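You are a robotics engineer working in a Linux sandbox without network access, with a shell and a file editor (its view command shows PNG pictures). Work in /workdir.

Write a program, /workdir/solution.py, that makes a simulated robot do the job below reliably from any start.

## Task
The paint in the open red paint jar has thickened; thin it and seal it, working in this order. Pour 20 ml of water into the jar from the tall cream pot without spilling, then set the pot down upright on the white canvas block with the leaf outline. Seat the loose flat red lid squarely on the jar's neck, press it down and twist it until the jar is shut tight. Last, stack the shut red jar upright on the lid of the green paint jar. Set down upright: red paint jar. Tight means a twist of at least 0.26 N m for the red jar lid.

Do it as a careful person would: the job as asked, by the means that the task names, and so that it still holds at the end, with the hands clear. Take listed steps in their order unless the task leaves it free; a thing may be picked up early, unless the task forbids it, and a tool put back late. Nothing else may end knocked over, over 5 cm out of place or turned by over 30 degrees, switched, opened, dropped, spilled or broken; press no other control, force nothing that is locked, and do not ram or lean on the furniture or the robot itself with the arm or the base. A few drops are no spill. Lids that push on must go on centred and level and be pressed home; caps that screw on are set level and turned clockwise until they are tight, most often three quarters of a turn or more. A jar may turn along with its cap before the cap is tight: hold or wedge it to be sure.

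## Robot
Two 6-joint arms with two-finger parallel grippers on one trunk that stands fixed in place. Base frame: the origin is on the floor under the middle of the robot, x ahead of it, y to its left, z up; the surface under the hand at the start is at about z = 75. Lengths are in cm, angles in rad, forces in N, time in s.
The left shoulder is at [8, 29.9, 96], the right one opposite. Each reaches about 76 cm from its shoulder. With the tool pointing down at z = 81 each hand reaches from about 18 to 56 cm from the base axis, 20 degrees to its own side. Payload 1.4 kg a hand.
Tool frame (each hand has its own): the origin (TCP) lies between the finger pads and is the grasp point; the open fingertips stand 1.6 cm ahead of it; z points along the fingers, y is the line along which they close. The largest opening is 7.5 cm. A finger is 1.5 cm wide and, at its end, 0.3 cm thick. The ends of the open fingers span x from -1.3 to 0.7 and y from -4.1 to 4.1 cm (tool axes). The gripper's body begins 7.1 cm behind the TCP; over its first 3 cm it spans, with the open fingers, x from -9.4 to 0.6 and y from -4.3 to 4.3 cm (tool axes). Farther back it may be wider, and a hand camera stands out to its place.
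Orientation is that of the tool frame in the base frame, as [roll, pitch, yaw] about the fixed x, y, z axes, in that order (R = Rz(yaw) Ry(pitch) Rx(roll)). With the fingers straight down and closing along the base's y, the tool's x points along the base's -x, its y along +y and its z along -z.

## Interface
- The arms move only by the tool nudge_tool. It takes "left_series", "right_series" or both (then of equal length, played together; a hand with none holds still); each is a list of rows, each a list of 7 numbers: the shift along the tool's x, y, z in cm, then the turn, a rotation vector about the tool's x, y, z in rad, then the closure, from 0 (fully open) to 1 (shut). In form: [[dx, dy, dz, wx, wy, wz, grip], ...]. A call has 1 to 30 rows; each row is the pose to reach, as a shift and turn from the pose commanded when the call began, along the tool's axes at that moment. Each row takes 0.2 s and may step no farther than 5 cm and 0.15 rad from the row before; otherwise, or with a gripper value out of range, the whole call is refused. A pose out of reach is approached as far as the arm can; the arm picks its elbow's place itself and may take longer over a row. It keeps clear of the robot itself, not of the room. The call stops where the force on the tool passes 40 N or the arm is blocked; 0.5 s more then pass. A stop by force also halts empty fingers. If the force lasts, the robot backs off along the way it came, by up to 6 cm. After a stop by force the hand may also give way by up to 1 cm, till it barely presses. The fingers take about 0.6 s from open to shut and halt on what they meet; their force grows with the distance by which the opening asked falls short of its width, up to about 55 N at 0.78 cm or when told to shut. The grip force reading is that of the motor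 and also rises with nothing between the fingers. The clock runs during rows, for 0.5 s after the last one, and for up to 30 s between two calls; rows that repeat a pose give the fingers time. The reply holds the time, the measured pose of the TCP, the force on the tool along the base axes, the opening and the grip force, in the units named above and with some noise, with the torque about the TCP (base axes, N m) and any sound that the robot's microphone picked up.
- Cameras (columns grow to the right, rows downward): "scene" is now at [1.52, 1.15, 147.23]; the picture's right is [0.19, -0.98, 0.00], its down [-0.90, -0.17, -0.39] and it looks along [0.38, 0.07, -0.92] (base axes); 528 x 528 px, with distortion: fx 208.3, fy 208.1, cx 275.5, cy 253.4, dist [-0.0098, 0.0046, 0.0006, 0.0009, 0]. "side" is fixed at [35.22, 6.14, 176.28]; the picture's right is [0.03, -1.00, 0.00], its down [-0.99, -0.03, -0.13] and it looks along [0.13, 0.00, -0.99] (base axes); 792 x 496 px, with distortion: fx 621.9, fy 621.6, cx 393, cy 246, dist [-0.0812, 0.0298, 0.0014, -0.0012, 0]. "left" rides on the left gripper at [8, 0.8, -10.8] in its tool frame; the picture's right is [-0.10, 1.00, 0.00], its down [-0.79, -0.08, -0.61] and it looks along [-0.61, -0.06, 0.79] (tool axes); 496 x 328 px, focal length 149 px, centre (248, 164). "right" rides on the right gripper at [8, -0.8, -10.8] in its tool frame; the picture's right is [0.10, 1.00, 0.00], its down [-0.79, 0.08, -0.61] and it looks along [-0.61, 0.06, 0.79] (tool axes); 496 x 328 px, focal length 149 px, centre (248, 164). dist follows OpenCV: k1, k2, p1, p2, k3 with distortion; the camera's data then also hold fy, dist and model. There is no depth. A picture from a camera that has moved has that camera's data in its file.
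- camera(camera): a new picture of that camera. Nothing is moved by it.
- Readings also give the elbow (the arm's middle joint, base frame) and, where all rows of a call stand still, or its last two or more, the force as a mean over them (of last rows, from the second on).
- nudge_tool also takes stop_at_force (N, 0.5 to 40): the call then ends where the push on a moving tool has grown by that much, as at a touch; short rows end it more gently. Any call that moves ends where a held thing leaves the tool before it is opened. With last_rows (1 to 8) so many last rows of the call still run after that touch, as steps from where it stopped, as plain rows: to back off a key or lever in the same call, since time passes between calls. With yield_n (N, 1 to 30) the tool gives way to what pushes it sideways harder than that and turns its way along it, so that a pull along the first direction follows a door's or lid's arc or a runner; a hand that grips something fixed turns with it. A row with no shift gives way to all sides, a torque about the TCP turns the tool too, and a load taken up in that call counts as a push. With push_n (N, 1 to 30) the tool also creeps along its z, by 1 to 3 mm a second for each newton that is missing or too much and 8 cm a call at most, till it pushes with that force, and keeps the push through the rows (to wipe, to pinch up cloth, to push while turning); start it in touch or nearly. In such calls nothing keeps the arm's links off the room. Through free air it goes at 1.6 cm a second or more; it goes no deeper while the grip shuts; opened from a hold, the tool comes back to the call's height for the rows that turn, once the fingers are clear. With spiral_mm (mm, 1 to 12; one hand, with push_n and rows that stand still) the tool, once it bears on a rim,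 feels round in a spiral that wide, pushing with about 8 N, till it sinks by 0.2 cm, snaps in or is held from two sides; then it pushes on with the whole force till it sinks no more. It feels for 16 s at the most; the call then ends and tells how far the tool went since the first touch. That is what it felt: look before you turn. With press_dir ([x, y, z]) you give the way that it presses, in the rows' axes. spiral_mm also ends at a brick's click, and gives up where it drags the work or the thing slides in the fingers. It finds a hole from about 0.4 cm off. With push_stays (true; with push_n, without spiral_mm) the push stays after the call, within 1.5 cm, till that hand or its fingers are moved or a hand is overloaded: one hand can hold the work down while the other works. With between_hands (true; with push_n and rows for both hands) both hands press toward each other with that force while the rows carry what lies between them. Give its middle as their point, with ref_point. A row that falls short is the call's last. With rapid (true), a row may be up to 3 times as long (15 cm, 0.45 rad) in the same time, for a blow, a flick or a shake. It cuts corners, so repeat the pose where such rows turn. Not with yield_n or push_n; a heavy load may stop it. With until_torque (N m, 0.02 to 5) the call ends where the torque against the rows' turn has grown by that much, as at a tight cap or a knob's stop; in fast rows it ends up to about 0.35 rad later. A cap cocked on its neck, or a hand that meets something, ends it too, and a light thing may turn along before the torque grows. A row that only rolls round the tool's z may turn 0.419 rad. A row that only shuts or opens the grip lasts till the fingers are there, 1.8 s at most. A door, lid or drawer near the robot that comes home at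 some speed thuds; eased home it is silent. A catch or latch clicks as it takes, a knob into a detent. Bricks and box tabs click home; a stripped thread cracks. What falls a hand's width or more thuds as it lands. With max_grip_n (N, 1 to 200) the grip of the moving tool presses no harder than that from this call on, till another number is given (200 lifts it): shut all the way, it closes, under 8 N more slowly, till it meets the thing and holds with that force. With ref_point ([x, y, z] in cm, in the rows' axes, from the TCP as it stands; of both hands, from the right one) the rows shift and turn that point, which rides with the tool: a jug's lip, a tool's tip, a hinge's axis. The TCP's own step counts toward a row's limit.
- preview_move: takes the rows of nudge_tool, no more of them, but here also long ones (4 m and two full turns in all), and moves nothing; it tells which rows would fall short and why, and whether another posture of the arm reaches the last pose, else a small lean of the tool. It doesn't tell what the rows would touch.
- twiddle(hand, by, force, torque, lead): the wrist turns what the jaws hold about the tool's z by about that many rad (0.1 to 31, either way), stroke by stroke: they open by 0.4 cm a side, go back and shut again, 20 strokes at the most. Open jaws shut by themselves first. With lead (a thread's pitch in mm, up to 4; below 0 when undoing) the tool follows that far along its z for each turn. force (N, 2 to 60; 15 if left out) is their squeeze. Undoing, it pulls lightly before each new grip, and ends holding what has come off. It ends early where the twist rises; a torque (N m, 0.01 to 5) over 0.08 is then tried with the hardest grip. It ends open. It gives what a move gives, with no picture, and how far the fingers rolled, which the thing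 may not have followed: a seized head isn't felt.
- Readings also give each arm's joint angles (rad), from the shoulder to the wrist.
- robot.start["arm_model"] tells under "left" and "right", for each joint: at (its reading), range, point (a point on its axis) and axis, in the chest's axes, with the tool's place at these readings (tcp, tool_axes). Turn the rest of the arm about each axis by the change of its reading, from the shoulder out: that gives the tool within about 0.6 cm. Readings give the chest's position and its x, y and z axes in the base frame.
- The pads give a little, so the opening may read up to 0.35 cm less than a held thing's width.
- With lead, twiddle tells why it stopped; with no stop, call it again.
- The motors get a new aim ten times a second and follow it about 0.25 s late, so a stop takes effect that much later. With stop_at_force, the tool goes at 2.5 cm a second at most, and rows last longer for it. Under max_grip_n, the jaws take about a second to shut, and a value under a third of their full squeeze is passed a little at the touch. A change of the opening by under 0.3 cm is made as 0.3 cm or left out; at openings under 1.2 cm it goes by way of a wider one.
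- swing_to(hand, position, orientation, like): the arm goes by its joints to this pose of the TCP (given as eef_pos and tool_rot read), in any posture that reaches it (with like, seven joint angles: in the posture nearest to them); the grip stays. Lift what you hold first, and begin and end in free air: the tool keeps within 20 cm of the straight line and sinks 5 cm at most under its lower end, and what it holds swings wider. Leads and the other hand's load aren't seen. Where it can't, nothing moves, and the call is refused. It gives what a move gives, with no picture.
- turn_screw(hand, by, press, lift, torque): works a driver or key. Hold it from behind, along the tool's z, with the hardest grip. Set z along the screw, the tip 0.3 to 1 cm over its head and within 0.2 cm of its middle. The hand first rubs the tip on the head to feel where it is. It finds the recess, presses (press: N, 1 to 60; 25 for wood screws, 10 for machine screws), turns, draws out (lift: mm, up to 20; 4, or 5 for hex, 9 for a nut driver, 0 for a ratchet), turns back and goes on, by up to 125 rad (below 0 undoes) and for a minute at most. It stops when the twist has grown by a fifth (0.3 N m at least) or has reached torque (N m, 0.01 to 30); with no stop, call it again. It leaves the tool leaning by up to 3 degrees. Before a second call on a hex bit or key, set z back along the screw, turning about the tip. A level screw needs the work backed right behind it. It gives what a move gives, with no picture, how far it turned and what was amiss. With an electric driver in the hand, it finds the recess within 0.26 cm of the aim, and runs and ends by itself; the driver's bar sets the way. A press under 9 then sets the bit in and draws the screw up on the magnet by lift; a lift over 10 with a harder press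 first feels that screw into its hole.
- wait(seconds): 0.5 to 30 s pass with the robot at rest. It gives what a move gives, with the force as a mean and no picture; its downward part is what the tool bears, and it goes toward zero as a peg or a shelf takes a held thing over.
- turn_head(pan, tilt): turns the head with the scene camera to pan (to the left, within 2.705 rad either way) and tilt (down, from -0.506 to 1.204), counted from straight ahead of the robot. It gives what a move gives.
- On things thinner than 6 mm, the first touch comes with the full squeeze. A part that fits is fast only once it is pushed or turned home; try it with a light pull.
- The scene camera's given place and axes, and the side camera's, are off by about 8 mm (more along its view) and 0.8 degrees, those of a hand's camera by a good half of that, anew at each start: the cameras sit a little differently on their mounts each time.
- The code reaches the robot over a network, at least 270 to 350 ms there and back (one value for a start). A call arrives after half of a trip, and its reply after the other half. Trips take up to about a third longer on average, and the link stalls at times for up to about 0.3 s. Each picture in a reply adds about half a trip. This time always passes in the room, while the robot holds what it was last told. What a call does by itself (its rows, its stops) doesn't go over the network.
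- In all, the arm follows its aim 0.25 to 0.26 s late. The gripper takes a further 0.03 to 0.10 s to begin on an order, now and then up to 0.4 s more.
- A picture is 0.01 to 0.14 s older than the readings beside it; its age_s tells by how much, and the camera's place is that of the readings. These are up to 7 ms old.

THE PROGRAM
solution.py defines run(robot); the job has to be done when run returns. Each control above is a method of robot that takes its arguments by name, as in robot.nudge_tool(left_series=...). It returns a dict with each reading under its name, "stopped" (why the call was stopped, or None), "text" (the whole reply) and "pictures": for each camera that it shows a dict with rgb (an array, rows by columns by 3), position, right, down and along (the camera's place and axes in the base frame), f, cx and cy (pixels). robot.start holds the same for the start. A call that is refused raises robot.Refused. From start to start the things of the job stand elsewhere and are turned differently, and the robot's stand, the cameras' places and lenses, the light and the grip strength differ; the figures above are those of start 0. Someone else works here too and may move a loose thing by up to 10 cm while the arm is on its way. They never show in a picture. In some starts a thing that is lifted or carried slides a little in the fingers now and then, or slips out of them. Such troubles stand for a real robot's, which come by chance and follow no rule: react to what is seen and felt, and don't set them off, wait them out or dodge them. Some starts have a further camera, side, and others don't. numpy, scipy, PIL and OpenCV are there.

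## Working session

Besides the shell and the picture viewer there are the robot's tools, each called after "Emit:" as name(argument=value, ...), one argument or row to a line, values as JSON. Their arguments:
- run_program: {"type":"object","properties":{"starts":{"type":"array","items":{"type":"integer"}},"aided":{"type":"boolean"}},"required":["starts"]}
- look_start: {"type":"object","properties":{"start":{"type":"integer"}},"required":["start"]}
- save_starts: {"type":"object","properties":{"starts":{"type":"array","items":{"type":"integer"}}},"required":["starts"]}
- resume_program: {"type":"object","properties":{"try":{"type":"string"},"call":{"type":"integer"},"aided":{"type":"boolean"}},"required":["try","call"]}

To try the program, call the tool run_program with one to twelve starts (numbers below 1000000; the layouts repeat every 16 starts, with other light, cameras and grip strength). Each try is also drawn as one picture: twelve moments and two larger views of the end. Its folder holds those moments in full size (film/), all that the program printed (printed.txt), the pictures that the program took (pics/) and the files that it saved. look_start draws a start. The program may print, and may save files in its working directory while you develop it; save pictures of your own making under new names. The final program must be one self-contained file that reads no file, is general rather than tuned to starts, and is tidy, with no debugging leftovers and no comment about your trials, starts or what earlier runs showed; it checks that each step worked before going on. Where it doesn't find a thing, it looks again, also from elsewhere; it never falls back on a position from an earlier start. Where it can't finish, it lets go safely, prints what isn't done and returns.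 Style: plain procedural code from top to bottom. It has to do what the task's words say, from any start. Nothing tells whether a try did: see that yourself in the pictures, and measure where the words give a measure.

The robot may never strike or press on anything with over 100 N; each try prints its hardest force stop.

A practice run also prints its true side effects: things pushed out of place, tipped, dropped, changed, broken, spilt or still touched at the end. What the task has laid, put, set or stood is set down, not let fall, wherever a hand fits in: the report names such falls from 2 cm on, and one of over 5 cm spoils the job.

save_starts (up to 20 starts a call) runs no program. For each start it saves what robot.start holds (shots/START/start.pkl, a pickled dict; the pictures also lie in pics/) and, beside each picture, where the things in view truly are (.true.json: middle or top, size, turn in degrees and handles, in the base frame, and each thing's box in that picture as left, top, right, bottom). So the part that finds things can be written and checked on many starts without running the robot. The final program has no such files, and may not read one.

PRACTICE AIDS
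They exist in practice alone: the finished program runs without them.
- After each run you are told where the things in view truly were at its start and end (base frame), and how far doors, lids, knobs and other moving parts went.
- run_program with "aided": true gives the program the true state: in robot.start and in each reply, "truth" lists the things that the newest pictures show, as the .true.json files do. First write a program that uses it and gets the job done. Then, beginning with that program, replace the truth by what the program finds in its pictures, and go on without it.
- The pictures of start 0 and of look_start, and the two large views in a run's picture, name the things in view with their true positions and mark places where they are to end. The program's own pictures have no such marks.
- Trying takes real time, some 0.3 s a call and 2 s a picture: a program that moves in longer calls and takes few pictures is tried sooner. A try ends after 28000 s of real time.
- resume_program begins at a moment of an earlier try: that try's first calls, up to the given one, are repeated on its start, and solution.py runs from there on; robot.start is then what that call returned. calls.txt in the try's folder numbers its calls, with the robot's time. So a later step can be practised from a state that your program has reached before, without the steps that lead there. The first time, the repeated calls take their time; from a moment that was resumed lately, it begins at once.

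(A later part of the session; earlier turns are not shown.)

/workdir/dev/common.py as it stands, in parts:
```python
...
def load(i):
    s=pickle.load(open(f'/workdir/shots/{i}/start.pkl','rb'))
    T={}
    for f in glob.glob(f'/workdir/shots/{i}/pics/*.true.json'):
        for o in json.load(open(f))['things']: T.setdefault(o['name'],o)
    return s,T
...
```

View /workdir/dev/m.png

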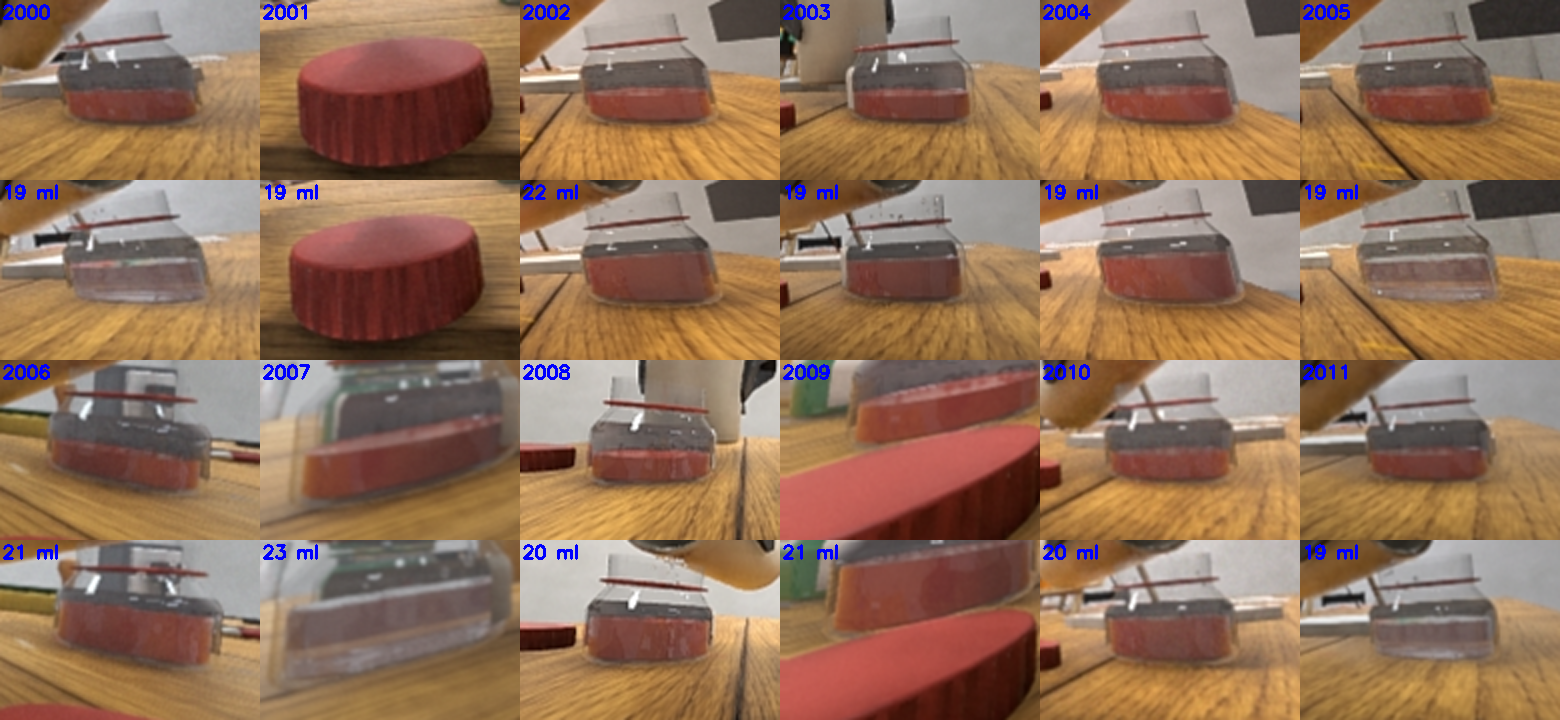

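View /workdir/dev/ends.png

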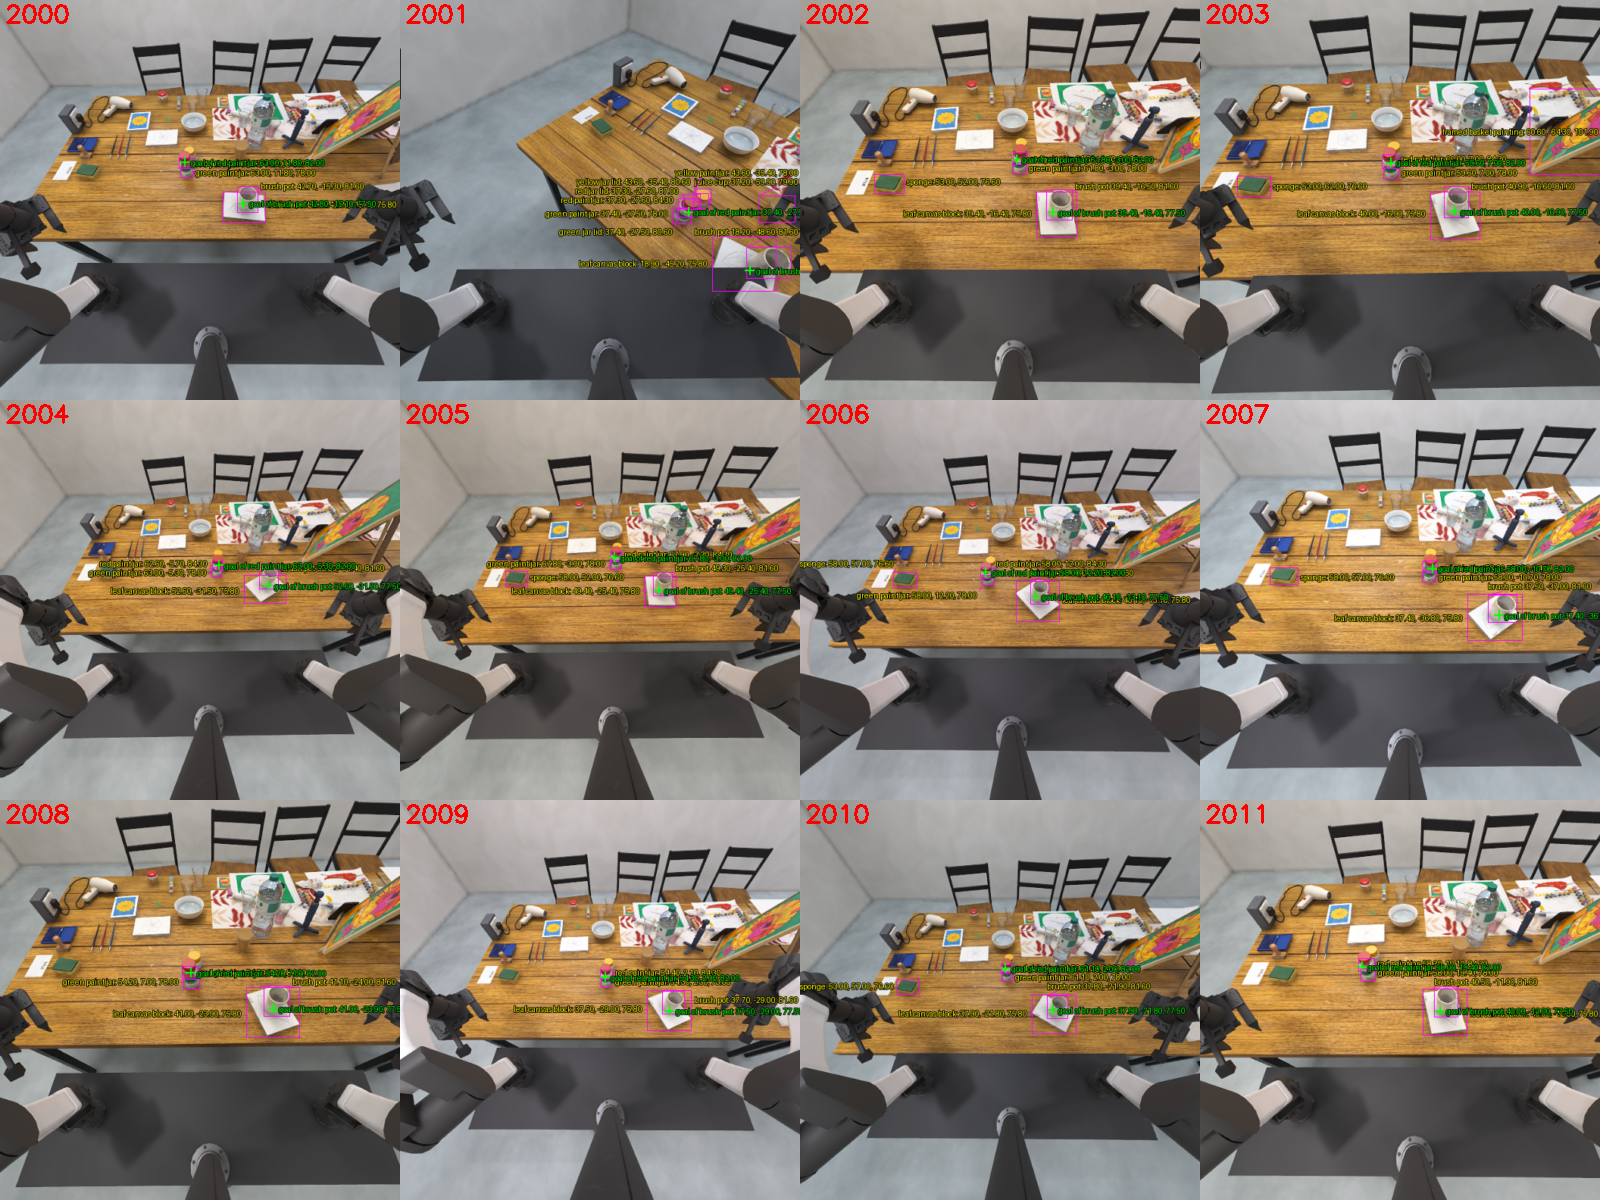

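```bash
cd /workdir/dev && python3 - <<'E'
import glob,json,cv2,numpy as np,re
d='../runs/089_start2001'; G={}
for f in sorted(glob.glob(d+'/pics/*_[lr]*.json')):
    G.setdefault((f.split('_')[-1],)+tuple(np.round(np.array(json.load(open(f))['position'])/2)),[]).append(f[:-4]+'png')
g=max(G.values(),key=len); print(len(g))
cv2.imwrite('m.png',np.hstack([cv2.resize(cv2.imread(f)[::-1,::-1],None,fx=1.5,fy=1.5,interpolation=cv2.INTER_CUBIC) for f in (g[1],g[-1])]))
for f in sorted(glob.glob('../runs/0[5-8]*/debug.txt')):
    s=open(f).read()
    seq=re.findall(r'(?:tilt ([\d.]+) is ([\d.]+) )?(?:#\d+ )?\([\d./-]+\) (?:#\d+ )?level [\d.]+ poured ([-\d.]+)',s)
    if len(seq)>3:
        out=[];
        for t,a,p in seq:
            if t: out.append([float(t),float(a),float(p)])
            elif out: out[-1][2]=float(p)
        print(f.split('/')[2],' '.join(f'{t:.3f}/{a:.3f}:{p:.1f}' for t,a,p in out[-6:]))
E
```

```text
22
050_start214 
051_start214 
052_start203 
053_start203 
054_start211 
055_start203 
056_start211 
057_start300 1.310/1.309:13.7 1.320/1.323:16.4 1.325/1.328:16.7 1.330/1.331:18.6 1.335/1.335:18.6 1.340/1.339:20.5
057_start301 1.320/1.318:0.6 1.340/1.344:2.1 1.360/1.360:7.1 1.380/1.385:11.3 1.395/1.397:9.6 1.415/1.420:17.2
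057_start302 1.380/1.382:12.1 1.395/1.396:15.9 1.400/1.396:16.1 1.405/1.406:17.9 1.410/1.406:17.9 1.415/1.420:23.3
057_start303 1.300/1.296:0.3 1.320/1.317:6.6 1.340/1.336:9.3 1.360/1.362:14.0 1.370/1.369:14.7 1.380/1.379:20.9
057_start304 1.395/1.393:15.8 1.400/1.393:16.0 1.405/1.405:17.1 1.410/1.409:18.0 1.415/1.408:18.1 1.420/1.416:20.7
057_start305 1.385/1.379:16.0 1.390/1.388:17.8 1.395/1.390:17.1 1.400/1.399:18.0 1.405/1.401:18.7 1.410/1.410:20.4
057_start306 1.340/1.339:12.2 1.355/1.352:15.2 1.360/1.364:17.7 1.365/1.368:18.7 1.370/1.369:18.5 1.375/1.378:21.2
057_start307 1.355/1.352:10.1 1.370/1.363:13.0 1.380/1.375:15.0 1.385/1.384:17.7 1.390/1.384:17.8 1.395/1.394:24.1
057_start308 1.350/1.350:15.0 1.355/1.351:15.4 1.360/1.353:16.1 1.365/1.363:17.5 1.370/1.365:17.6 1.375/1.374:20.1
057_start309 1.280/1.274:1.6 1.300/1.295:11.1 1.315/1.310:9.4 1.335/1.331:16.7 1.340/1.331:14.1 1.350/1.343:19.8
057_start310 1.320/1.320:-0.1 1.340/1.341:4.2 1.360/1.355:7.1 1.380/1.382:13.0 1.390/1.396:17.8 1.395/1.396:21.0
057_start312 1.260/1.255:0.6 1.280/1.276:-0.2 1.300/1.296:3.7 1.320/1.320:7.6 1.340/1.334:10.9 1.355/1.356:19.5
058_start100 1.375/1.368:14.1 1.385/1.363:14.4 1.395/1.371:15.9 1.400/1.384:16.5 1.405/1.387:18.0 1.410/1.387:18.4
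058_start101 1.360/1.361:16.6 1.365/1.344:13.9 1.375/1.355:16.5 1.380/1.356:17.9 1.385/1.367:16.2 1.390/1.374:20.4
058_start102 1.410/1.396:16.1 1.415/1.402:16.3 1.420/1.408:16.0 1.425/1.410:16.5 1.430/1.420:18.0 1.435/1.420:21.6
058_start103 1.360/1.355:15.4 1.365/1.345:13.2 1.375/1.359:13.7 1.385/1.373:14.8 1.395/1.384:18.7 1.400/1.389:21.4
058_start104 1.360/1.357:13.6 1.370/1.351:13.9 1.380/1.353:15.2 1.385/1.360:17.2 1.390/1.366:18.8 1.395/1.372:19.4
058_start105 1.380/1.380:2.2 1.400/1.397:3.8 1.420/1.421:7.2 1.440/1.438:9.8 1.460/1.457:16.8 1.465/1.454:19.5
058_start107 1.595/1.569:18.4 1.600/1.577:18.3 1.605/1.585:18.7 1.610/1.587:18.1 1.615/1.596:18.6 1.620/1.601:21.2
058_start98 1.320/1.312:8.0 1.340/1.336:17.3 1.345/1.319:13.9 1.355/1.331:14.8 1.365/1.340:17.3 1.370/1.347:23.9
059_start400 1.440/1.438:3.4 1.460/1.457:4.7 1.480/1.478:7.9 1.500/1.497:12.0 1.515/1.516:18.4 1.520/1.516:20.6
059_start401 1.380/1.385:7.2 1.400/1.402:9.2 1.420/1.424:13.6 1.430/1.437:16.4 1.435/1.437:17.9 1.440/1.442:19.8
059_start402 1.380/1.381:6.7 1.400/1.397:10.2 1.415/1.409:14.4 1.425/1.426:17.8 1.430/1.428:18.4 1.435/1.437:20.2
059_start403 1.395/1.398:17.4 1.400/1.402:17.9 1.405/1.407:16.5 1.410/1.416:17.4 1.415/1.421:17.8 1.420/1.426:19.0
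059_start404 1.360/1.359:6.6 1.380/1.382:8.7 1.400/1.400:11.9 1.415/1.411:14.6 1.425/1.423:16.7 1.430/1.431:19.2
059_start405 1.200/1.202:0.6 1.220/1.218:26.6
059_start406 1.405/1.399:16.0 1.410/1.406:17.5 1.415/1.413:18.0 1.420/1.414:17.1 1.425/1.420:17.7 1.430/1.427:19.2
059_start411 1.415/1.416:16.7 1.420/1.421:17.5 1.425/1.426:17.6 1.430/1.426:17.3 1.435/1.435:16.9 1.440/1.439:20.7
059_start412 1.380/1.386:16.6 1.385/1.390:16.2 1.390/1.398:17.7 1.395/1.404:18.4 1.400/1.404:18.4 1.405/1.418:20.9
059_start413 1.360/1.361:8.1 1.380/1.384:12.5 1.390/1.389:15.2 1.395/1.394:16.5 1.400/1.394:16.6 1.405/1.407:21.5
059_start414 1.320/1.319:-0.7 1.340/1.335:3.8 1.360/1.356:5.6 1.380/1.385:10.8 1.395/1.395:13.9 1.405/1.407:18.8
059_start415 1.495/1.492:13.6 1.505/1.500:16.3 1.510/1.500:16.4 1.515/1.514:17.4 1.520/1.514:16.9 1.525/1.521:18.9
060_start496 1.300/1.300:4.5 1.320/1.322:7.5 1.340/1.334:12.7 1.350/1.346:16.5 1.355/1.351:17.7 1.360/1.358:19.0
060_start498 1.300/1.301:4.3 1.320/1.317:7.0 1.340/1.337:11.6 1.355/1.351:13.5 1.365/1.360:15.9 1.370/1.369:19.0
060_start499 1.320/1.315:6.6 1.340/1.340:11.3 1.355/1.348:12.2 1.370/1.364:16.8 1.375/1.368:18.2 1.380/1.379:22.3
060_start500 1.570/1.575:16.7 1.575/1.577:16.4 1.580/1.587:17.4 1.585/1.589:17.1 1.590/1.589:17.5 1.595/1.600:19.9
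060_start503 1.320/1.321:-0.3 1.340/1.342:1.5 1.360/1.361:5.8 1.380/1.380:10.0 1.400/1.397:15.5 1.405/1.409:21.0
060_start504 1.320/1.313:3.4 1.340/1.333:6.8 1.360/1.360:9.4 1.380/1.378:13.2 1.390/1.388:17.3 1.395/1.394:21.6
060_start505 1.380/1.378:-0.9 1.400/1.396:-1.0 1.420/1.421:2.8 1.440/1.441:13.3 1.450/1.447:16.0 1.455/1.460:19.9
060_start506 1.320/1.317:-0.3 1.340/1.340:2.3 1.360/1.361:7.4 1.380/1.379:9.6 1.400/1.400:14.1 1.410/1.411:21.5
060_start509 1.320/1.323:6.7 1.340/1.339:9.9 1.360/1.360:12.9 1.370/1.371:14.5 1.380/1.386:17.3 1.385/1.386:19.2
060_start511 1.375/1.376:15.3 1.380/1.383:16.6 1.385/1.383:16.2 1.390/1.389:17.1 1.395/1.389:17.2 1.400/1.396:18.9
060_start517 1.430/1.430:13.8 1.440/1.440:15.9 1.445/1.440:16.6 1.450/1.449:16.5 1.455/1.449:16.5 1.460/1.453:19.5
062_start620 1.280/1.275:-0.3 1.300/1.296:-0.3 1.320/1.314:4.7 1.340/1.338:12.3 1.355/1.350:17.3 1.360/1.361:20.0
062_start621 1.320/1.318:6.5 1.340/1.341:12.5 1.350/1.348:13.7 1.360/1.363:16.8 1.365/1.363:17.1 1.370/1.370:18.9
062_start622 1.360/1.354:9.7 1.380/1.381:14.4 1.390/1.393:16.4 1.395/1.395:16.6 1.400/1.395:16.5 1.405/1.402:19.9
062_start623 1.300/1.295:7.6 1.320/1.316:12.1 1.335/1.330:13.1 1.345/1.345:17.0 1.350/1.345:16.7 1.355/1.352:18.6
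062_start624 1.360/1.359:8.9 1.380/1.381:13.2 1.390/1.389:15.4 1.395/1.389:16.1 1.400/1.400:18.2 1.405/1.400:18.5
062_start625 1.340/1.349:11.2 1.355/1.363:13.3 1.365/1.374:14.9 1.375/1.375:16.1 1.380/1.379:15.9 1.385/1.391:18.7
062_start628 1.330/1.326:16.1 1.335/1.334:15.8 1.340/1.340:16.6 1.345/1.345:18.2 1.350/1.345:17.9 1.355/1.352:19.0
062_start629 1.520/1.513:13.6 1.530/1.522:16.3 1.535/1.538:16.6 1.540/1.538:16.4 1.545/1.538:16.2 1.550/1.550:19.0
062_start631 1.360/1.359:7.5 1.380/1.378:9.8 1.400/1.399:14.2 1.410/1.413:18.0 1.415/1.414:17.8 1.420/1.422:21.7
062_start632 1.300/1.300:-0.1 1.320/1.320:4.7 1.340/1.339:7.1 1.360/1.358:10.7 1.375/1.377:14.9 1.385/1.388:20.2
062_start633 1.280/1.278:-0.4 1.300/1.298:0.6 1.320/1.316:0.9 1.340/1.339:0.5 1.360/1.363:0.2 1.380/1.384:19.7
062_start634 1.400/1.396:13.7 1.410/1.402:12.9 1.420/1.412:14.4 1.430/1.424:16.7 1.435/1.428:18.0 1.440/1.440:20.6
064_start631 
067_start633 
068_start633 
069_start633 
070_start633 
074_start631 
075_start633 
079_start620 1.300/1.297:0.8 1.320/1.314:5.1 1.340/1.336:6.8 1.360/1.354:14.5 1.370/1.365:16.9 1.375/1.370:19.8
079_start621 1.335/1.332:12.7 1.345/1.346:16.0 1.350/1.351:16.0 1.355/1.356:18.3 1.360/1.356:18.3 1.365/1.363:20.1
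079_start622 1.400/1.401:14.2 1.410/1.407:16.2 1.415/1.419:17.6 1.420/1.419:17.7 1.425/1.421:17.8 1.430/1.431:21.6
079_start625 1.300/1.296:0.1 1.320/1.317:0.0 1.340/1.335:3.8 1.360/1.360:8.4 1.380/1.372:11.9 1.395/1.390:20.2
079_start628 1.380/1.379:-0.4 1.400/1.400:-0.2 1.420/1.419:-0.4 1.440/1.438:4.1 1.460/1.456:8.5 1.480/1.477:19.8
079_start629 1.480/1.333:2.4 1.500/1.333:2.4 1.520/1.333:2.0 1.540/1.333:2.0 1.560/1.335:2.2 1.580/1.335:2.0
079_start631 1.400/1.397:10.1 1.415/1.417:13.6 1.425/1.428:14.9 1.435/1.436:18.4 1.440/1.436:18.5 1.445/1.442:19.7
079_start632 1.375/1.375:13.1 1.385/1.385:14.8 1.395/1.399:17.3 1.400/1.399:17.2 1.405/1.407:17.3 1.410/1.409:19.1
079_start633 1.260/1.258:0.0 1.280/1.276:0.1 1.300/1.299:3.4 1.320/1.315:4.4 1.340/1.336:8.7 1.360/1.358:20.4
079_start634 1.360/1.358:4.4 1.380/1.379:12.7 1.390/1.387:16.4 1.395/1.387:16.3 1.400/1.394:18.4 1.405/1.403:20.1
081_start629 1.410/1.400:15.5 1.415/1.410:17.5 1.420/1.411:17.6 1.425/1.411:17.8 1.430/1.419:18.1 1.435/1.424:21.3
086_start508 1.340/1.332:0.0 1.360/1.351:3.8 1.380/1.374:12.7 1.390/1.386:17.9 1.395/1.389:18.5 1.400/1.399:19.2
086_start509 1.395/1.397:13.3 1.405/1.411:16.0 1.410/1.416:17.0 1.415/1.416:16.9 1.420/1.419:17.4 1.425/1.425:18.5
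086_start510 1.380/1.383:12.3 1.395/1.397:17.3 1.400/1.400:17.3 1.405/1.402:17.1 1.410/1.415:18.2 1.415/1.419:18.5
086_start806 1.320/1.316:0.6 1.340/1.336:4.0 1.360/1.357:8.0 1.380/1.373:10.7 1.395/1.390:14.9 1.405/1.402:19.1
086_start809 1.320/1.317:-0.1 1.340/1.339:3.1 1.360/1.362:9.2 1.380/1.379:12.7 1.390/1.384:11.3 1.405/1.402:21.4
087_start1001 1.320/1.321:7.7 1.340/1.344:17.0 1.345/1.351:17.3 1.350/1.354:18.5 1.355/1.357:18.4 1.360/1.362:19.6
087_start1002 1.340/1.340:-1.1 1.360/1.357:2.2 1.380/1.379:5.8 1.400/1.399:10.2 1.415/1.413:12.8 1.425/1.418:19.2
087_start1003 1.300/1.301:0.2 1.320/1.322:0.3 1.340/1.343:3.4 1.360/1.361:6.4 1.380/1.380:0.4 1.400/1.401:21.1
087_start1004 1.300/1.296:10.2 1.315/1.312:11.6 1.330/1.328:15.4 1.335/1.335:16.8 1.340/1.335:16.9 1.345/1.339:19.5
087_start1005 1.300/1.302:0.3 1.320/1.317:7.3 1.340/1.340:14.4 1.350/1.349:17.0 1.355/1.354:18.4 1.360/1.358:19.0
087_start1006 1.280/1.274:-0.3 1.300/1.298:-0.3 1.320/1.317:6.6 1.340/1.339:13.7 1.350/1.358:18.5 1.355/1.360:19.8
087_start1007 1.360/1.357:11.1 1.375/1.369:14.1 1.385/1.385:15.9 1.390/1.385:16.5 1.395/1.392:16.8 1.400/1.392:23.4
087_start1008 1.340/1.334:17.7 1.345/1.345:17.1 1.350/1.348:17.7 1.355/1.350:17.6 1.360/1.355:18.1 1.365/1.357:19.0
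087_start1009 1.340/1.340:8.7 1.360/1.354:12.4 1.375/1.373:16.5 1.380/1.378:18.0 1.385/1.380:18.0 1.390/1.382:20.5
087_start1010 1.300/1.298:2.1 1.320/1.314:2.0 1.340/1.338:7.5 1.360/1.352:12.4 1.375/1.373:17.4 1.380/1.382:19.5
087_start1011 1.375/1.369:17.8 1.380/1.378:18.2 1.385/1.380:17.9 1.390/1.385:18.2 1.395/1.389:18.2 1.400/1.396:19.4
087_start804 1.440/1.438:14.0 1.450/1.446:11.9 1.465/1.464:16.6 1.470/1.472:18.3 1.475/1.473:18.1 1.480/1.480:20.1
088_start1001 1.340/1.342:17.2 1.345/1.343:17.2 1.350/1.355:17.7 1.355/1.357:17.7 1.360/1.357:17.9 1.365/1.367:20.2
088_start1017 1.340/1.338:6.8 1.360/1.359:10.4 1.375/1.375:18.3 1.380/1.375:18.2 1.385/1.383:18.3 1.390/1.390:20.9
088_start809 1.240/1.237:-0.4 1.260/1.256:-0.6 1.280/1.278:-0.8 1.300/1.302:4.0 1.320/1.314:8.3 1.340/1.336:19.0
```

View /workdir/dev/m.png

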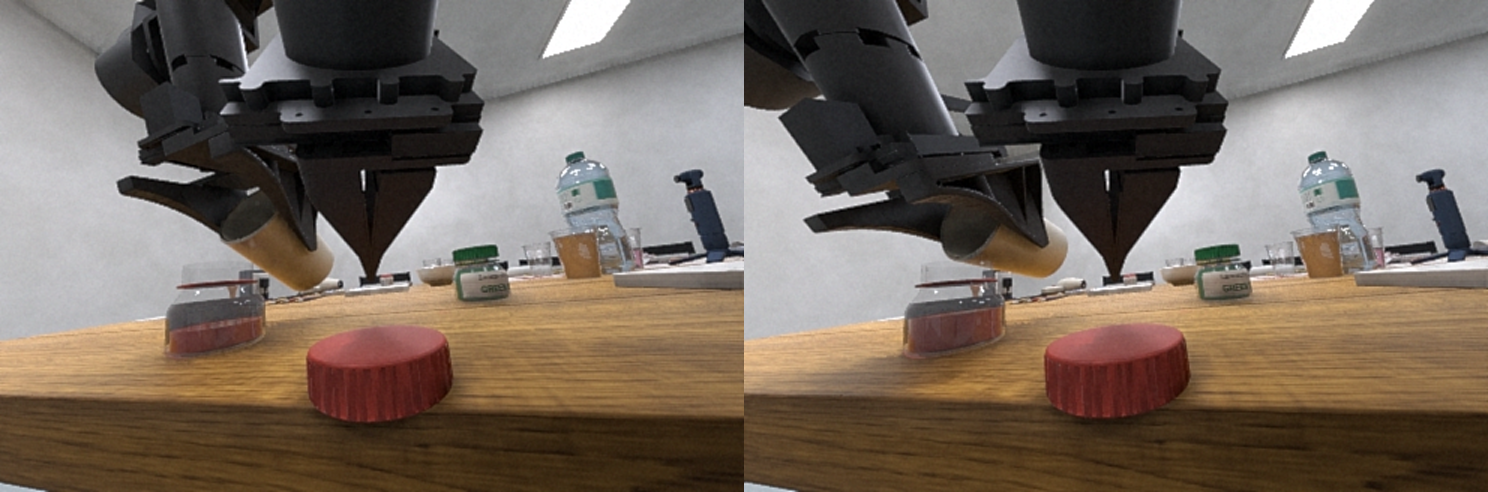

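Emit:
run_program(
  starts=[2012,2013,2014,2015,2016,2017,2018,2019,2020,2021,2022,2023],
)

```text
start 2012: the program ran to its end; ended at 769 s after 400 calls; force stops 0; side effects: none; picture: runs/090_start2012/film.png
truly, at the start (base frame, cm): brush pot middle [31.9, -29.8, 80.0], turned 38.0 degrees; red paint jar middle [46.6, -4.5, 78.0], turned 93.0 degrees; leaf canvas block middle [20.4, -44.3, 75.8], turned -178.0 degrees; green paint jar middle [42.8, -32.2, 78.0], turned -90.0 degrees; green jar lid middle [42.8, -32.2, 80.6], turned -90.0 degrees; yellow jar lid middle [49.0, -40.1, 80.6], turned -81.0 degrees; juice cup middle [30.2, -59.9, 79.9], turned 135.0 degrees; yellow paint jar middle [49.0, -40.1, 78.0], turned -81.0 degrees; red jar lid middle [33.6, -11.7, 75.7], turned 135.0 degrees; water bottle middle [30.2, -73.4, 89.4], turned 113.0 degrees
truly, at the end (base frame, cm): brush pot middle [23.0, -45.5, 81.6], turned -111.0 degrees; red paint jar middle [42.9, -32.2, 84.3], turned -41.0 degrees; leaf canvas block middle [20.4, -44.4, 75.8], turned -178.0 degrees; green paint jar middle [42.8, -32.2, 78.0], turned -90.0 degrees; red jar lid middle [42.9, -32.2, 87.0], turned -85.0 degrees; juice cup middle [30.2, -59.9, 79.9], turned 135.0 degrees; green jar lid middle [42.8, -32.2, 80.6], turned -90.0 degrees; green bottle cap middle [30.2, -73.4, 103.3], turned 113.0 degrees; yellow jar lid middle [49.0, -40.1, 80.6], turned -81.0 degrees; water bottle middle [30.2, -73.4, 89.4], turned 113.0 degrees; yellow paint jar middle [49.0, -40.1, 78.0], turned -81.0 degrees
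truly, parts that move: bottle side tripod leg turns from 0 (shut) to 72 (open) degrees: -0 at the start, -0 to -0 on the way, -0 at the end; camera swivel turns from -90 (shut) to 90 (open) degrees: -0 at the start, -0 to -0 on the way, -0 at the end; camera head turns from -30 (shut) to 30 (open) degrees: -0 at the start, -0 to -0 on the way, -0 at the end
calibration: 91 pairs of pictures agree within 0.52 px
poured 20 ml
the lid is tight: 0.66 N m read
done

start 2013: the program ran to its end; ended at 652 s after 317 calls; force stops 0; side effects: none; picture: runs/090_start2013/film.png
truly, at the start (base frame, cm): brush pot middle [40.4, -11.2, 80.0], turned -41.0 degrees; red paint jar middle [37.1, 8.5, 78.0], turned -173.0 degrees; leaf canvas block middle [34.2, -31.2, 75.8], turned 76.0 degrees; green paint jar middle [58.0, -9.3, 78.0], turned -45.0 degrees; red jar lid middle [37.0, -1.3, 75.7], turned 180.0 degrees; green jar lid middle [58.0, -9.3, 80.6], turned -45.0 degrees
truly, at the end (base frame, cm): brush pot middle [34.9, -31.9, 81.6], turned -62.0 degrees; red paint jar middle [58.3, -9.5, 84.3], turned -19.0 degrees; leaf canvas block middle [34.2, -31.2, 75.8], turned 76.0 degrees; green paint jar middle [58.0, -9.3, 78.0], turned -45.0 degrees; sponge middle [58.0, 57.0, 76.6]
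truly, parts that move: bottle side tripod leg turns from 0 (shut) to 72 (open) degrees: -0 at the start, -0 to -0 on the way, -0 at the end
calibration: 91 pairs of pictures agree within 0.56 px
poured 19 ml
the lid is tight: 0.60 N m read
done

start 2014: the program ran to its end; ended at 682 s after 327 calls; force stops 0; side effects: none; picture: runs/090_start2014/film.png
truly, at the start (base frame, cm): brush pot middle [32.0, 7.7, 80.0], turned 104.0 degrees; red paint jar middle [43.8, 24.2, 78.0], turned -60.0 degrees; leaf canvas block middle [41.8, -18.3, 75.8], turned -36.0 degrees; green paint jar middle [53.0, 11.0, 78.0], turned -45.0 degrees; juice cup middle [63.6, -21.0, 79.9], turned 180.0 degrees; red jar lid middle [32.0, 19.0, 75.7], turned -180.0 degrees; water bottle middle [73.2, -30.6, 89.4], turned 158.0 degrees; green jar lid middle [53.0, 11.0, 80.6], turned -45.0 degrees; green bottle cap middle [73.2, -30.6, 103.3], turned 158.0 degrees; bottle side tripod leg middle [72.2, -48.8, 76.3], turned to -0.0 degrees (shut 0.0, open 72.0); camera swivel middle [75.1, -52.0, 92.4], turned to -0.0 degrees (shut -90.0, open 90.0); stick camera middle [75.1, -52.1, 83.7], turned 158.0 degrees; camera head middle [75.1, -52.0, 94.7], turned to -0.0 degrees (shut -30.0, open 30.0); sponge middle [53.0, 57.0, 76.6]; yellow jar lid middle [63.0, 9.8, 80.6], turned -36.0 degrees; pink rinse cup middle [81.9, -41.0, 80.0], turned -180.0 degrees
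truly, at the end (base frame, cm): brush pot middle [42.2, -17.9, 81.6], turned 58.0 degrees; red paint jar middle [53.4, 11.0, 84.3], turned -65.0 degrees; leaf canvas block middle [41.8, -18.3, 75.8], turned -36.0 degrees; green paint jar middle [53.0, 11.0, 78.0], turned -45.0 degrees; sponge middle [53.0, 57.0, 76.6]
truly, parts that move: bottle side tripod leg turns from 0 (shut) to 72 (open) degrees: -0 at the start, -0 to -0 on the way, -0 at the end; camera swivel turns from -90 (shut) to 90 (open) degrees: -0 at the start, -0 to -0 on the way, -0 at the end; camera head turns from -30 (shut) to 30 (open) degrees: -0 at the start, -0 to -0 on the way, -0 at the end; back tripod leg turns from 0 (shut) to 72 (open) degrees: -0 at the start, -0 to -0 on the way, -0 at the end
calibration: 91 pairs of pictures agree within 0.54 px
poured 20 ml
the lid is tight: 0.61 N m read
done

start 2015: the program ran to its end; ended at 886 s after 465 calls; force stops 0; side effects: none; picture: runs/090_start2015/film.png
truly, at the start (base frame, cm): brush pot middle [40.3, -5.9, 80.0], turned 102.0 degrees; red paint jar middle [48.9, 38.1, 78.0], turned -134.0 degrees; leaf canvas block middle [46.4, -21.8, 75.8], turned 88.0 degrees; green paint jar middle [58.0, 11.4, 78.0], turned -45.0 degrees; red jar lid middle [37.0, 19.4, 75.7], turned -180.0 degrees; juice cup middle [68.6, -16.0, 79.9], turned 180.0 degrees; green jar lid middle [58.0, 11.4, 80.6], turned -45.0 degrees; water bottle middle [78.2, -25.6, 89.4], turned 158.0 degrees; green bottle cap middle [78.2, -25.6, 103.3], turned 158.0 degrees; bottle side tripod leg middle [77.2, -43.8, 76.3], turned to -0.0 degrees (shut 0.0, open 72.0); camera swivel middle [80.1, -47.0, 92.4], turned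 to -0.0 degrees (shut -90.0, open 90.0); stick camera middle [80.1, -47.1, 83.7], turned 158.0 degrees; camera head middle [80.1, -47.0, 94.7], turned to -0.0 degrees (shut -30.0, open 30.0); yellow jar lid middle [68.0, 10.2, 80.6], turned -36.0 degrees
truly, at the end (base frame, cm): brush pot middle [46.0, -22.0, 81.6], turned 54.0 degrees; red paint jar middle [57.9, 11.5, 84.3], turned 119.0 degrees; leaf canvas block middle [46.4, -21.8, 75.8], turned 88.0 degrees; green paint jar middle [58.0, 11.4, 78.0], turned -45.0 degrees
truly, parts that move: bottle side tripod leg turns from 0 (shut) to 72 (open) degrees: -0 at the start, -0 to -0 on the way, -0 at the end; camera swivel turns from -90 (shut) to 90 (open) degrees: -0 at the start, -0 to -0 on the way, -0 at the end; camera head turns from -30 (shut) to 30 (open) degrees: -0 at the start, -0 to -0 on the way, -0 at the end; ink pad lid turns from 0 (shut) to 175 (open) degrees: 175 at the start, 175 to 175 on the way, 175 at the end
calibration: 91 pairs of pictures agree within 0.51 px
poured 21 ml
the lid is tight: 0.69 N m read
done

start 2016: the program ran to its end; ended at 685 s after 333 calls; force stops 0; side effects: none; picture: runs/090_start2016/film.png
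truly, at the start (base frame, cm): brush pot middle [50.1, 9.2, 80.0], turned -2.0 degrees; red paint jar middle [53.0, 31.9, 78.0], turned -171.0 degrees; leaf canvas block middle [42.8, -15.1, 75.8], turned 84.0 degrees; green paint jar middle [63.0, 11.8, 78.0], turned -45.0 degrees; red jar lid middle [42.0, 19.8, 75.7], turned -180.0 degrees; juice cup middle [73.6, -16.0, 79.9], turned 180.0 degrees; green jar lid middle [63.0, 11.8, 80.6], turned -45.0 degrees; water bottle middle [83.2, -25.6, 89.4], turned 158.0 degrees
truly, at the end (base frame, cm): brush pot middle [43.1, -15.2, 81.6], turned -42.0 degrees; red paint jar middle [63.2, 11.9, 84.3], turned 128.0 degrees; leaf canvas block middle [42.8, -15.1, 75.8], turned 84.0 degrees; green paint jar middle [63.0, 11.8, 78.0], turned -45.0 degrees
calibration: 91 pairs of pictures agree within 0.55 px
poured 21 ml
the lid is tight: 0.85 N m read
done

start 2017: the program ran to its end; ended at 581 s after 298 calls; force stops 0; side effects: none; picture: runs/090_start2017/film.png
truly, at the start (base frame, cm): brush pot middle [30.3, -20.0, 80.0], turned -130.0 degrees; red paint jar middle [41.3, -1.4, 78.0], turned 88.0 degrees; leaf canvas block middle [18.9, -45.2, 75.8], turned -121.0 degrees; green paint jar middle [37.4, -27.5, 78.0], turned -90.0 degrees; green jar lid middle [37.4, -27.5, 80.6], turned -90.0 degrees; yellow jar lid middle [43.6, -35.4, 80.6], turned -81.0 degrees; yellow paint jar middle [43.6, -35.4, 78.0], turned -81.0 degrees; red jar lid middle [28.2, -7.0, 75.7], turned 135.0 degrees; juice cup middle [37.2, -59.9, 79.9], turned 135.0 degrees
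truly, at the end (base frame, cm): brush pot middle [18.5, -48.7, 81.6], turned 108.0 degrees; red paint jar middle [37.3, -27.8, 84.3], turned 171.0 degrees; leaf canvas block middle [18.9, -45.2, 75.8], turned -121.0 degrees; green paint jar middle [37.4, -27.5, 78.0], turned -90.0 degrees; red jar lid middle [37.3, -27.8, 87.0], turned 54.0 degrees; green jar lid middle [37.4, -27.5, 80.6], turned -90.0 degrees; juice cup middle [37.2, -59.9, 79.9], turned 135.0 degrees; yellow jar lid middle [43.6, -35.4, 80.6], turned -81.0 degrees; yellow paint jar middle [43.6, -35.4, 78.0], turned -81.0 degrees; water bottle middle [37.2, -73.4, 89.4], turned 113.0 degrees
truly, parts that move: bottle side tripod leg turns from 0 (shut) to 72 (open) degrees: -0 at the start, -0 to -0 on the way, -0 at the end; camera swivel turns from -90 (shut) to 90 (open) degrees: -0 at the start, -0 to -0 on the way, -0 at the end; camera head turns from -30 (shut) to 30 (open) degrees: -0 at the start, -0 to -0 on the way, -0 at the end; back tripod leg turns from 0 (shut) to 72 (open) degrees: -0 at the start, -0 to -0 on the way, -0 at the end; front tripod leg turns from 0 (shut) to 72 (open) degrees: -0 at the start, -0 to -0 on the way, -0 at the end
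calibration: 91 pairs of pictures agree within 0.52 px
poured 20 ml
the lid is tight: 0.81 N m read
done

start 2018: the program ran to its end; ended at 784 s after 373 calls; force stops 0; side effects: none; picture: runs/090_start2018/film.png
truly, at the start (base frame, cm): brush pot middle [43.5, -4.1, 80.0], turned 79.0 degrees; red paint jar middle [46.0, 14.7, 78.0], turned -15.0 degrees; leaf canvas block middle [39.4, -16.4, 75.8], turned -179.0 degrees; green paint jar middle [61.8, -3.0, 78.0], turned -45.0 degrees; red jar lid middle [40.8, 5.0, 75.7], turned -180.0 degrees; green jar lid middle [61.8, -3.0, 80.6], turned -45.0 degrees; framed basket painting middle [60.7, -74.2, 101.9], turned 144.0 degrees
truly, at the end (base frame, cm): brush pot middle [39.4, -16.7, 81.6], turned 119.0 degrees; red paint jar middle [61.0, -3.7, 84.3], turned 176.0 degrees; leaf canvas block middle [39.4, -16.4, 75.8], turned -179.0 degrees; green paint jar middle [61.8, -3.0, 78.0], turned -45.0 degrees; sponge middle [53.0, 52.0, 76.6]
calibration: 90 pairs of pictures agree within 0.55 px
the pot has slid by 1.1 cm between the fingers
poured 19 ml
the lid is tight: 0.76 N m read
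done

start 2019: the program ran to its end; ended at 756 s after 372 calls; force stops 0; side effects: none; picture: runs/090_start2019/film.png
truly, at the start (base frame, cm): brush pot middle [40.4, 2.7, 80.0], turned -126.0 degrees; red paint jar middle [38.9, 24.0, 78.0], turned 12.0 degrees; leaf canvas block middle [40.0, -16.9, 75.8], turned -168.0 degrees; green paint jar middle [59.6, 7.0, 78.0], turned -45.0 degrees; juice cup middle [63.6, -16.0, 79.9], turned 180.0 degrees; red jar lid middle [38.6, 15.0, 75.7], turned -180.0 degrees; water bottle middle [73.2, -25.6, 89.4], turned 158.0 degrees; green bottle cap middle [73.2, -25.6, 103.3], turned 158.0 degrees; bottle side tripod leg middle [72.2, -43.8, 76.3], turned to -0.0 degrees (shut 0.0, open 72.0); camera swivel middle [75.1, -47.0, 92.4], turned to -0.0 degrees (shut -90.0, open 90.0); stick camera middle [75.1, -47.1, 83.7], turned 158.0 degrees; camera head middle [75.1, -47.0, 94.7], turned to -0.0 degrees (shut -30.0, open 30.0); green jar lid middle [59.6, 7.0, 80.6], turned -45.0 degrees; back tripod leg middle [74.1, -51.2, 76.3], turned to -0.0 degrees (shut 0.0, open 72.0); table easel middle [64.8, -64.3, 95.8], turned 144.0 degrees; framed basket painting middle [60.7, -64.2, 101.9], turned 144.0 degrees
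truly, at the end (base frame, cm): brush pot middle [40.0, -17.1, 81.6], turned -118.0 degrees; red paint jar middle [59.8, 6.6, 84.3], turned -165.0 degrees; leaf canvas block middle [40.0, -16.9, 75.8], turned -168.0 degrees; green paint jar middle [59.6, 7.0, 78.0], turned -45.0 degrees; sponge middle [53.0, 62.0, 76.6]; framed basket painting middle [60.7, -64.2, 101.9], turned 144.0 degrees
truly, parts that move: bottle side tripod leg turns from 0 (shut) to 72 (open) degrees: -0 at the start, -0 to -0 on the way, -0 at the end; camera swivel turns from -90 (shut) to 90 (open) degrees: -0 at the start, -0 to -0 on the way, -0 at the end; camera head turns from -30 (shut) to 30 (open) degrees: -0 at the start, -0 to -0 on the way, -0 at the end; back tripod leg turns from 0 (shut) to 72 (open) degrees: -0 at the start, -0 to -0 on the way, -0 at the end
calibration: 91 pairs of pictures agree within 0.49 px
poured 20 ml
the lid is tight: 0.78 N m read
done

start 2020: the program ran to its end; ended at 714 s after 342 calls; force stops 0; side effects: none; picture: runs/090_start2020/film.png
truly, at the start (base frame, cm): brush pot middle [50.0, -11.3, 80.0], turned 180.0 degrees; red paint jar middle [50.8, -2.9, 78.0], turned -106.0 degrees; leaf canvas block middle [52.6, -31.5, 75.8], turned 122.0 degrees; green paint jar middle [63.0, -5.3, 78.0], turned -45.0 degrees; red jar lid middle [42.0, 2.7, 75.7], turned 180.0 degrees; green jar lid middle [63.0, -5.3, 80.6], turned -45.0 degrees
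truly, at the end (base frame, cm): brush pot middle [52.3, -31.6, 81.6], turned 159.0 degrees; red paint jar middle [62.8, -5.6, 84.3], turned 106.0 degrees; leaf canvas block middle [52.6, -31.5, 75.8], turned 122.0 degrees; green paint jar middle [63.0, -5.3, 78.0], turned -45.0 degrees
truly, parts that move: bottle side tripod leg turns from 0 (shut) to 72 (open) degrees: -0 at the start, -0 to -0 on the way, -0 at the end; camera swivel turns from -90 (shut) to 90 (open) degrees: -0 at the start, -0 to -0 on the way, -0 at the end; camera head turns from -30 (shut) to 30 (open) degrees: -0 at the start, -0 to -0 on the way, -0 at the end; back tripod leg turns from 0 (shut) to 72 (open) degrees: -0 at the start, -0 to -0 on the way, -0 at the end
calibration: 91 pairs of pictures agree within 0.53 px
poured 19 ml
the lid is tight: 0.78 N m read
done

start 2021: the program ran to its end; ended at 734 s after 362 calls; force stops 0; side effects: none; picture: runs/090_start2021/film.png
truly, at the start (base frame, cm): brush pot middle [43.2, -9.7, 80.0], turned 160.0 degrees; red paint jar middle [46.5, 13.8, 78.0], turned -78.0 degrees; leaf canvas block middle [49.4, -25.4, 75.8], turned -2.0 degrees; green paint jar middle [67.8, -3.0, 78.0], turned -45.0 degrees; red jar lid middle [46.8, 5.0, 75.7], turned -180.0 degrees
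truly, at the end (base frame, cm): brush pot middle [50.5, -25.1, 81.6], turned 139.0 degrees; red paint jar middle [67.4, -3.2, 84.3], turned -150.0 degrees; leaf canvas block middle [49.4, -25.4, 75.8], turned -1.0 degrees; green paint jar middle [67.8, -3.0, 78.0], turned -45.0 degrees; sponge middle [58.0, 52.0, 76.6]
truly, parts that move: bottle side tripod leg turns from 0 (shut) to 72 (open) degrees: -0 at the start, -0 to -0 on the way, -0 at the end; camera swivel turns from -90 (shut) to 90 (open) degrees: -0 at the start, -0 to -0 on the way, -0 at the end; camera head turns from -30 (shut) to 30 (open) degrees: -0 at the start, -0 to -0 on the way, -0 at the end
calibration: 89 pairs of pictures agree within 0.54 px
poured 20 ml
the lid is tight: 0.61 N m read
the red jar slipped from the right hand
done

start 2022: the program ran to its end; ended at 742 s after 354 calls; force stops 0; side effects: none; picture: runs/090_start2022/film.png
truly, at the start (base frame, cm): brush pot middle [41.8, 7.5, 80.0], turned -167.0 degrees; red paint jar middle [49.6, 34.4, 78.0], turned 130.0 degrees; leaf canvas block middle [46.1, -13.1, 75.8], turned 37.0 degrees; green paint jar middle [58.0, 12.2, 78.0], turned -45.0 degrees; red jar lid middle [37.0, 20.2, 75.7], turned -180.0 degrees; juice cup middle [68.6, -21.0, 79.9], turned 180.0 degrees; water bottle middle [78.2, -30.6, 89.4], turned 158.0 degrees; green jar lid middle [58.0, 12.2, 80.6], turned -45.0 degrees; green bottle cap middle [78.2, -30.6, 103.3], turned 158.0 degrees; bottle side tripod leg middle [77.2, -48.8, 76.3], turned to -0.0 degrees (shut 0.0, open 72.0)
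truly, at the end (base frame, cm): brush pot middle [47.3, -14.3, 81.6], turned -177.0 degrees; red paint jar middle [58.2, 11.9, 84.3], turned -97.0 degrees; leaf canvas block middle [46.1, -13.1, 75.8], turned 37.0 degrees; green paint jar middle [58.0, 12.2, 78.0], turned -45.0 degrees; sponge middle [58.0, 57.0, 76.6]
truly, parts that move: bottle side tripod leg turns from 0 (shut) to 72 (open) degrees: -0 at the start, -0 to -0 on the way, -0 at the end; ink pad lid turns from 0 (shut) to 175 (open) degrees: 175 at the start, 175 to 175 on the way, 175 at the end
calibration: 91 pairs of pictures agree within 0.50 px
the pot slipped from the left hand
poured 20 ml
the lid is tight: 0.70 N m read
the red jar slipped from the left hand
done

start 2023: the program ran to its end; ended at 604 s after 310 calls; force stops 0; side effects: none; picture: runs/090_start2023/film.png
truly, at the start (base frame, cm): brush pot middle [47.6, -19.7, 80.0], turned 22.0 degrees; red paint jar middle [43.5, 7.5, 78.0], turned 51.0 degrees; leaf canvas block middle [37.4, -36.8, 75.8], turned -58.0 degrees; green paint jar middle [58.0, -10.7, 78.0], turned -45.0 degrees; red jar lid middle [37.0, -2.7, 75.7], turned 180.0 degrees; green jar lid middle [58.0, -10.7, 80.6], turned -45.0 degrees; juice cup middle [68.6, -21.0, 79.9], turned 180.0 degrees; yellow jar lid middle [68.0, -11.9, 80.6], turned -36.0 degrees; yellow paint jar middle [68.0, -11.9, 78.0], turned -36.0 degrees
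truly, at the end (base frame, cm): brush pot middle [37.6, -36.8, 81.6], turned -52.0 degrees; red paint jar middle [58.4, -10.5, 84.3], turned 104.0 degrees; leaf canvas block middle [37.4, -36.8, 75.8], turned -58.0 degrees; green paint jar middle [58.0, -10.7, 78.0], turned -45.0 degrees; sponge middle [58.0, 57.0, 76.6]
truly, parts that move: bottle side tripod leg turns from 0 (shut) to 72 (open) degrees: -0 at the start, -0 to -0 on the way, -0 at the end; camera swivel turns from -90 (shut) to 90 (open) degrees: -0 at the start, -0 to -0 on the way, -0 at the end; camera head turns from -30 (shut) to 30 (open) degrees: -0 at the start, -0 to -0 on the way, -0 at the end
calibration: 90 pairs of pictures agree within 0.54 px
poured 20 ml
the lid is tight: 0.69 N m read
done
```

```bash
cd /workdir/dev && python3 chk.py 090; python3 - <<'E'
import cv2,numpy as np
T=[]
for s in range(2012,2024):
    im=cv2.imread(f'/workdir/runs/090_start{s}/film.png')
    a=im[600:,120:520].copy(); cv2.putText(a,str(s),(5,22),0,.8,(0,0,255),2); T.append(a)
cv2.imwrite('ends.png',np.vstack([np.hstack(T[i:i+4]) for i in (0,4,8)]))
E
cmp ../solution.py bak/final_089.py && echo same-file; grep -c "slipped\|slid" ../runs/089_*/printed.txt ../runs/090_*/printed.txt | grep -v ":0"
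```

```text
same-file
../runs/089_start2003/printed.txt:2
../runs/089_start2008/printed.txt:3
../runs/089_start2009/printed.txt:2
../runs/090_start2018/printed.txt:1
../runs/090_start2021/printed.txt:1
../runs/090_start2022/printed.txt:2
```

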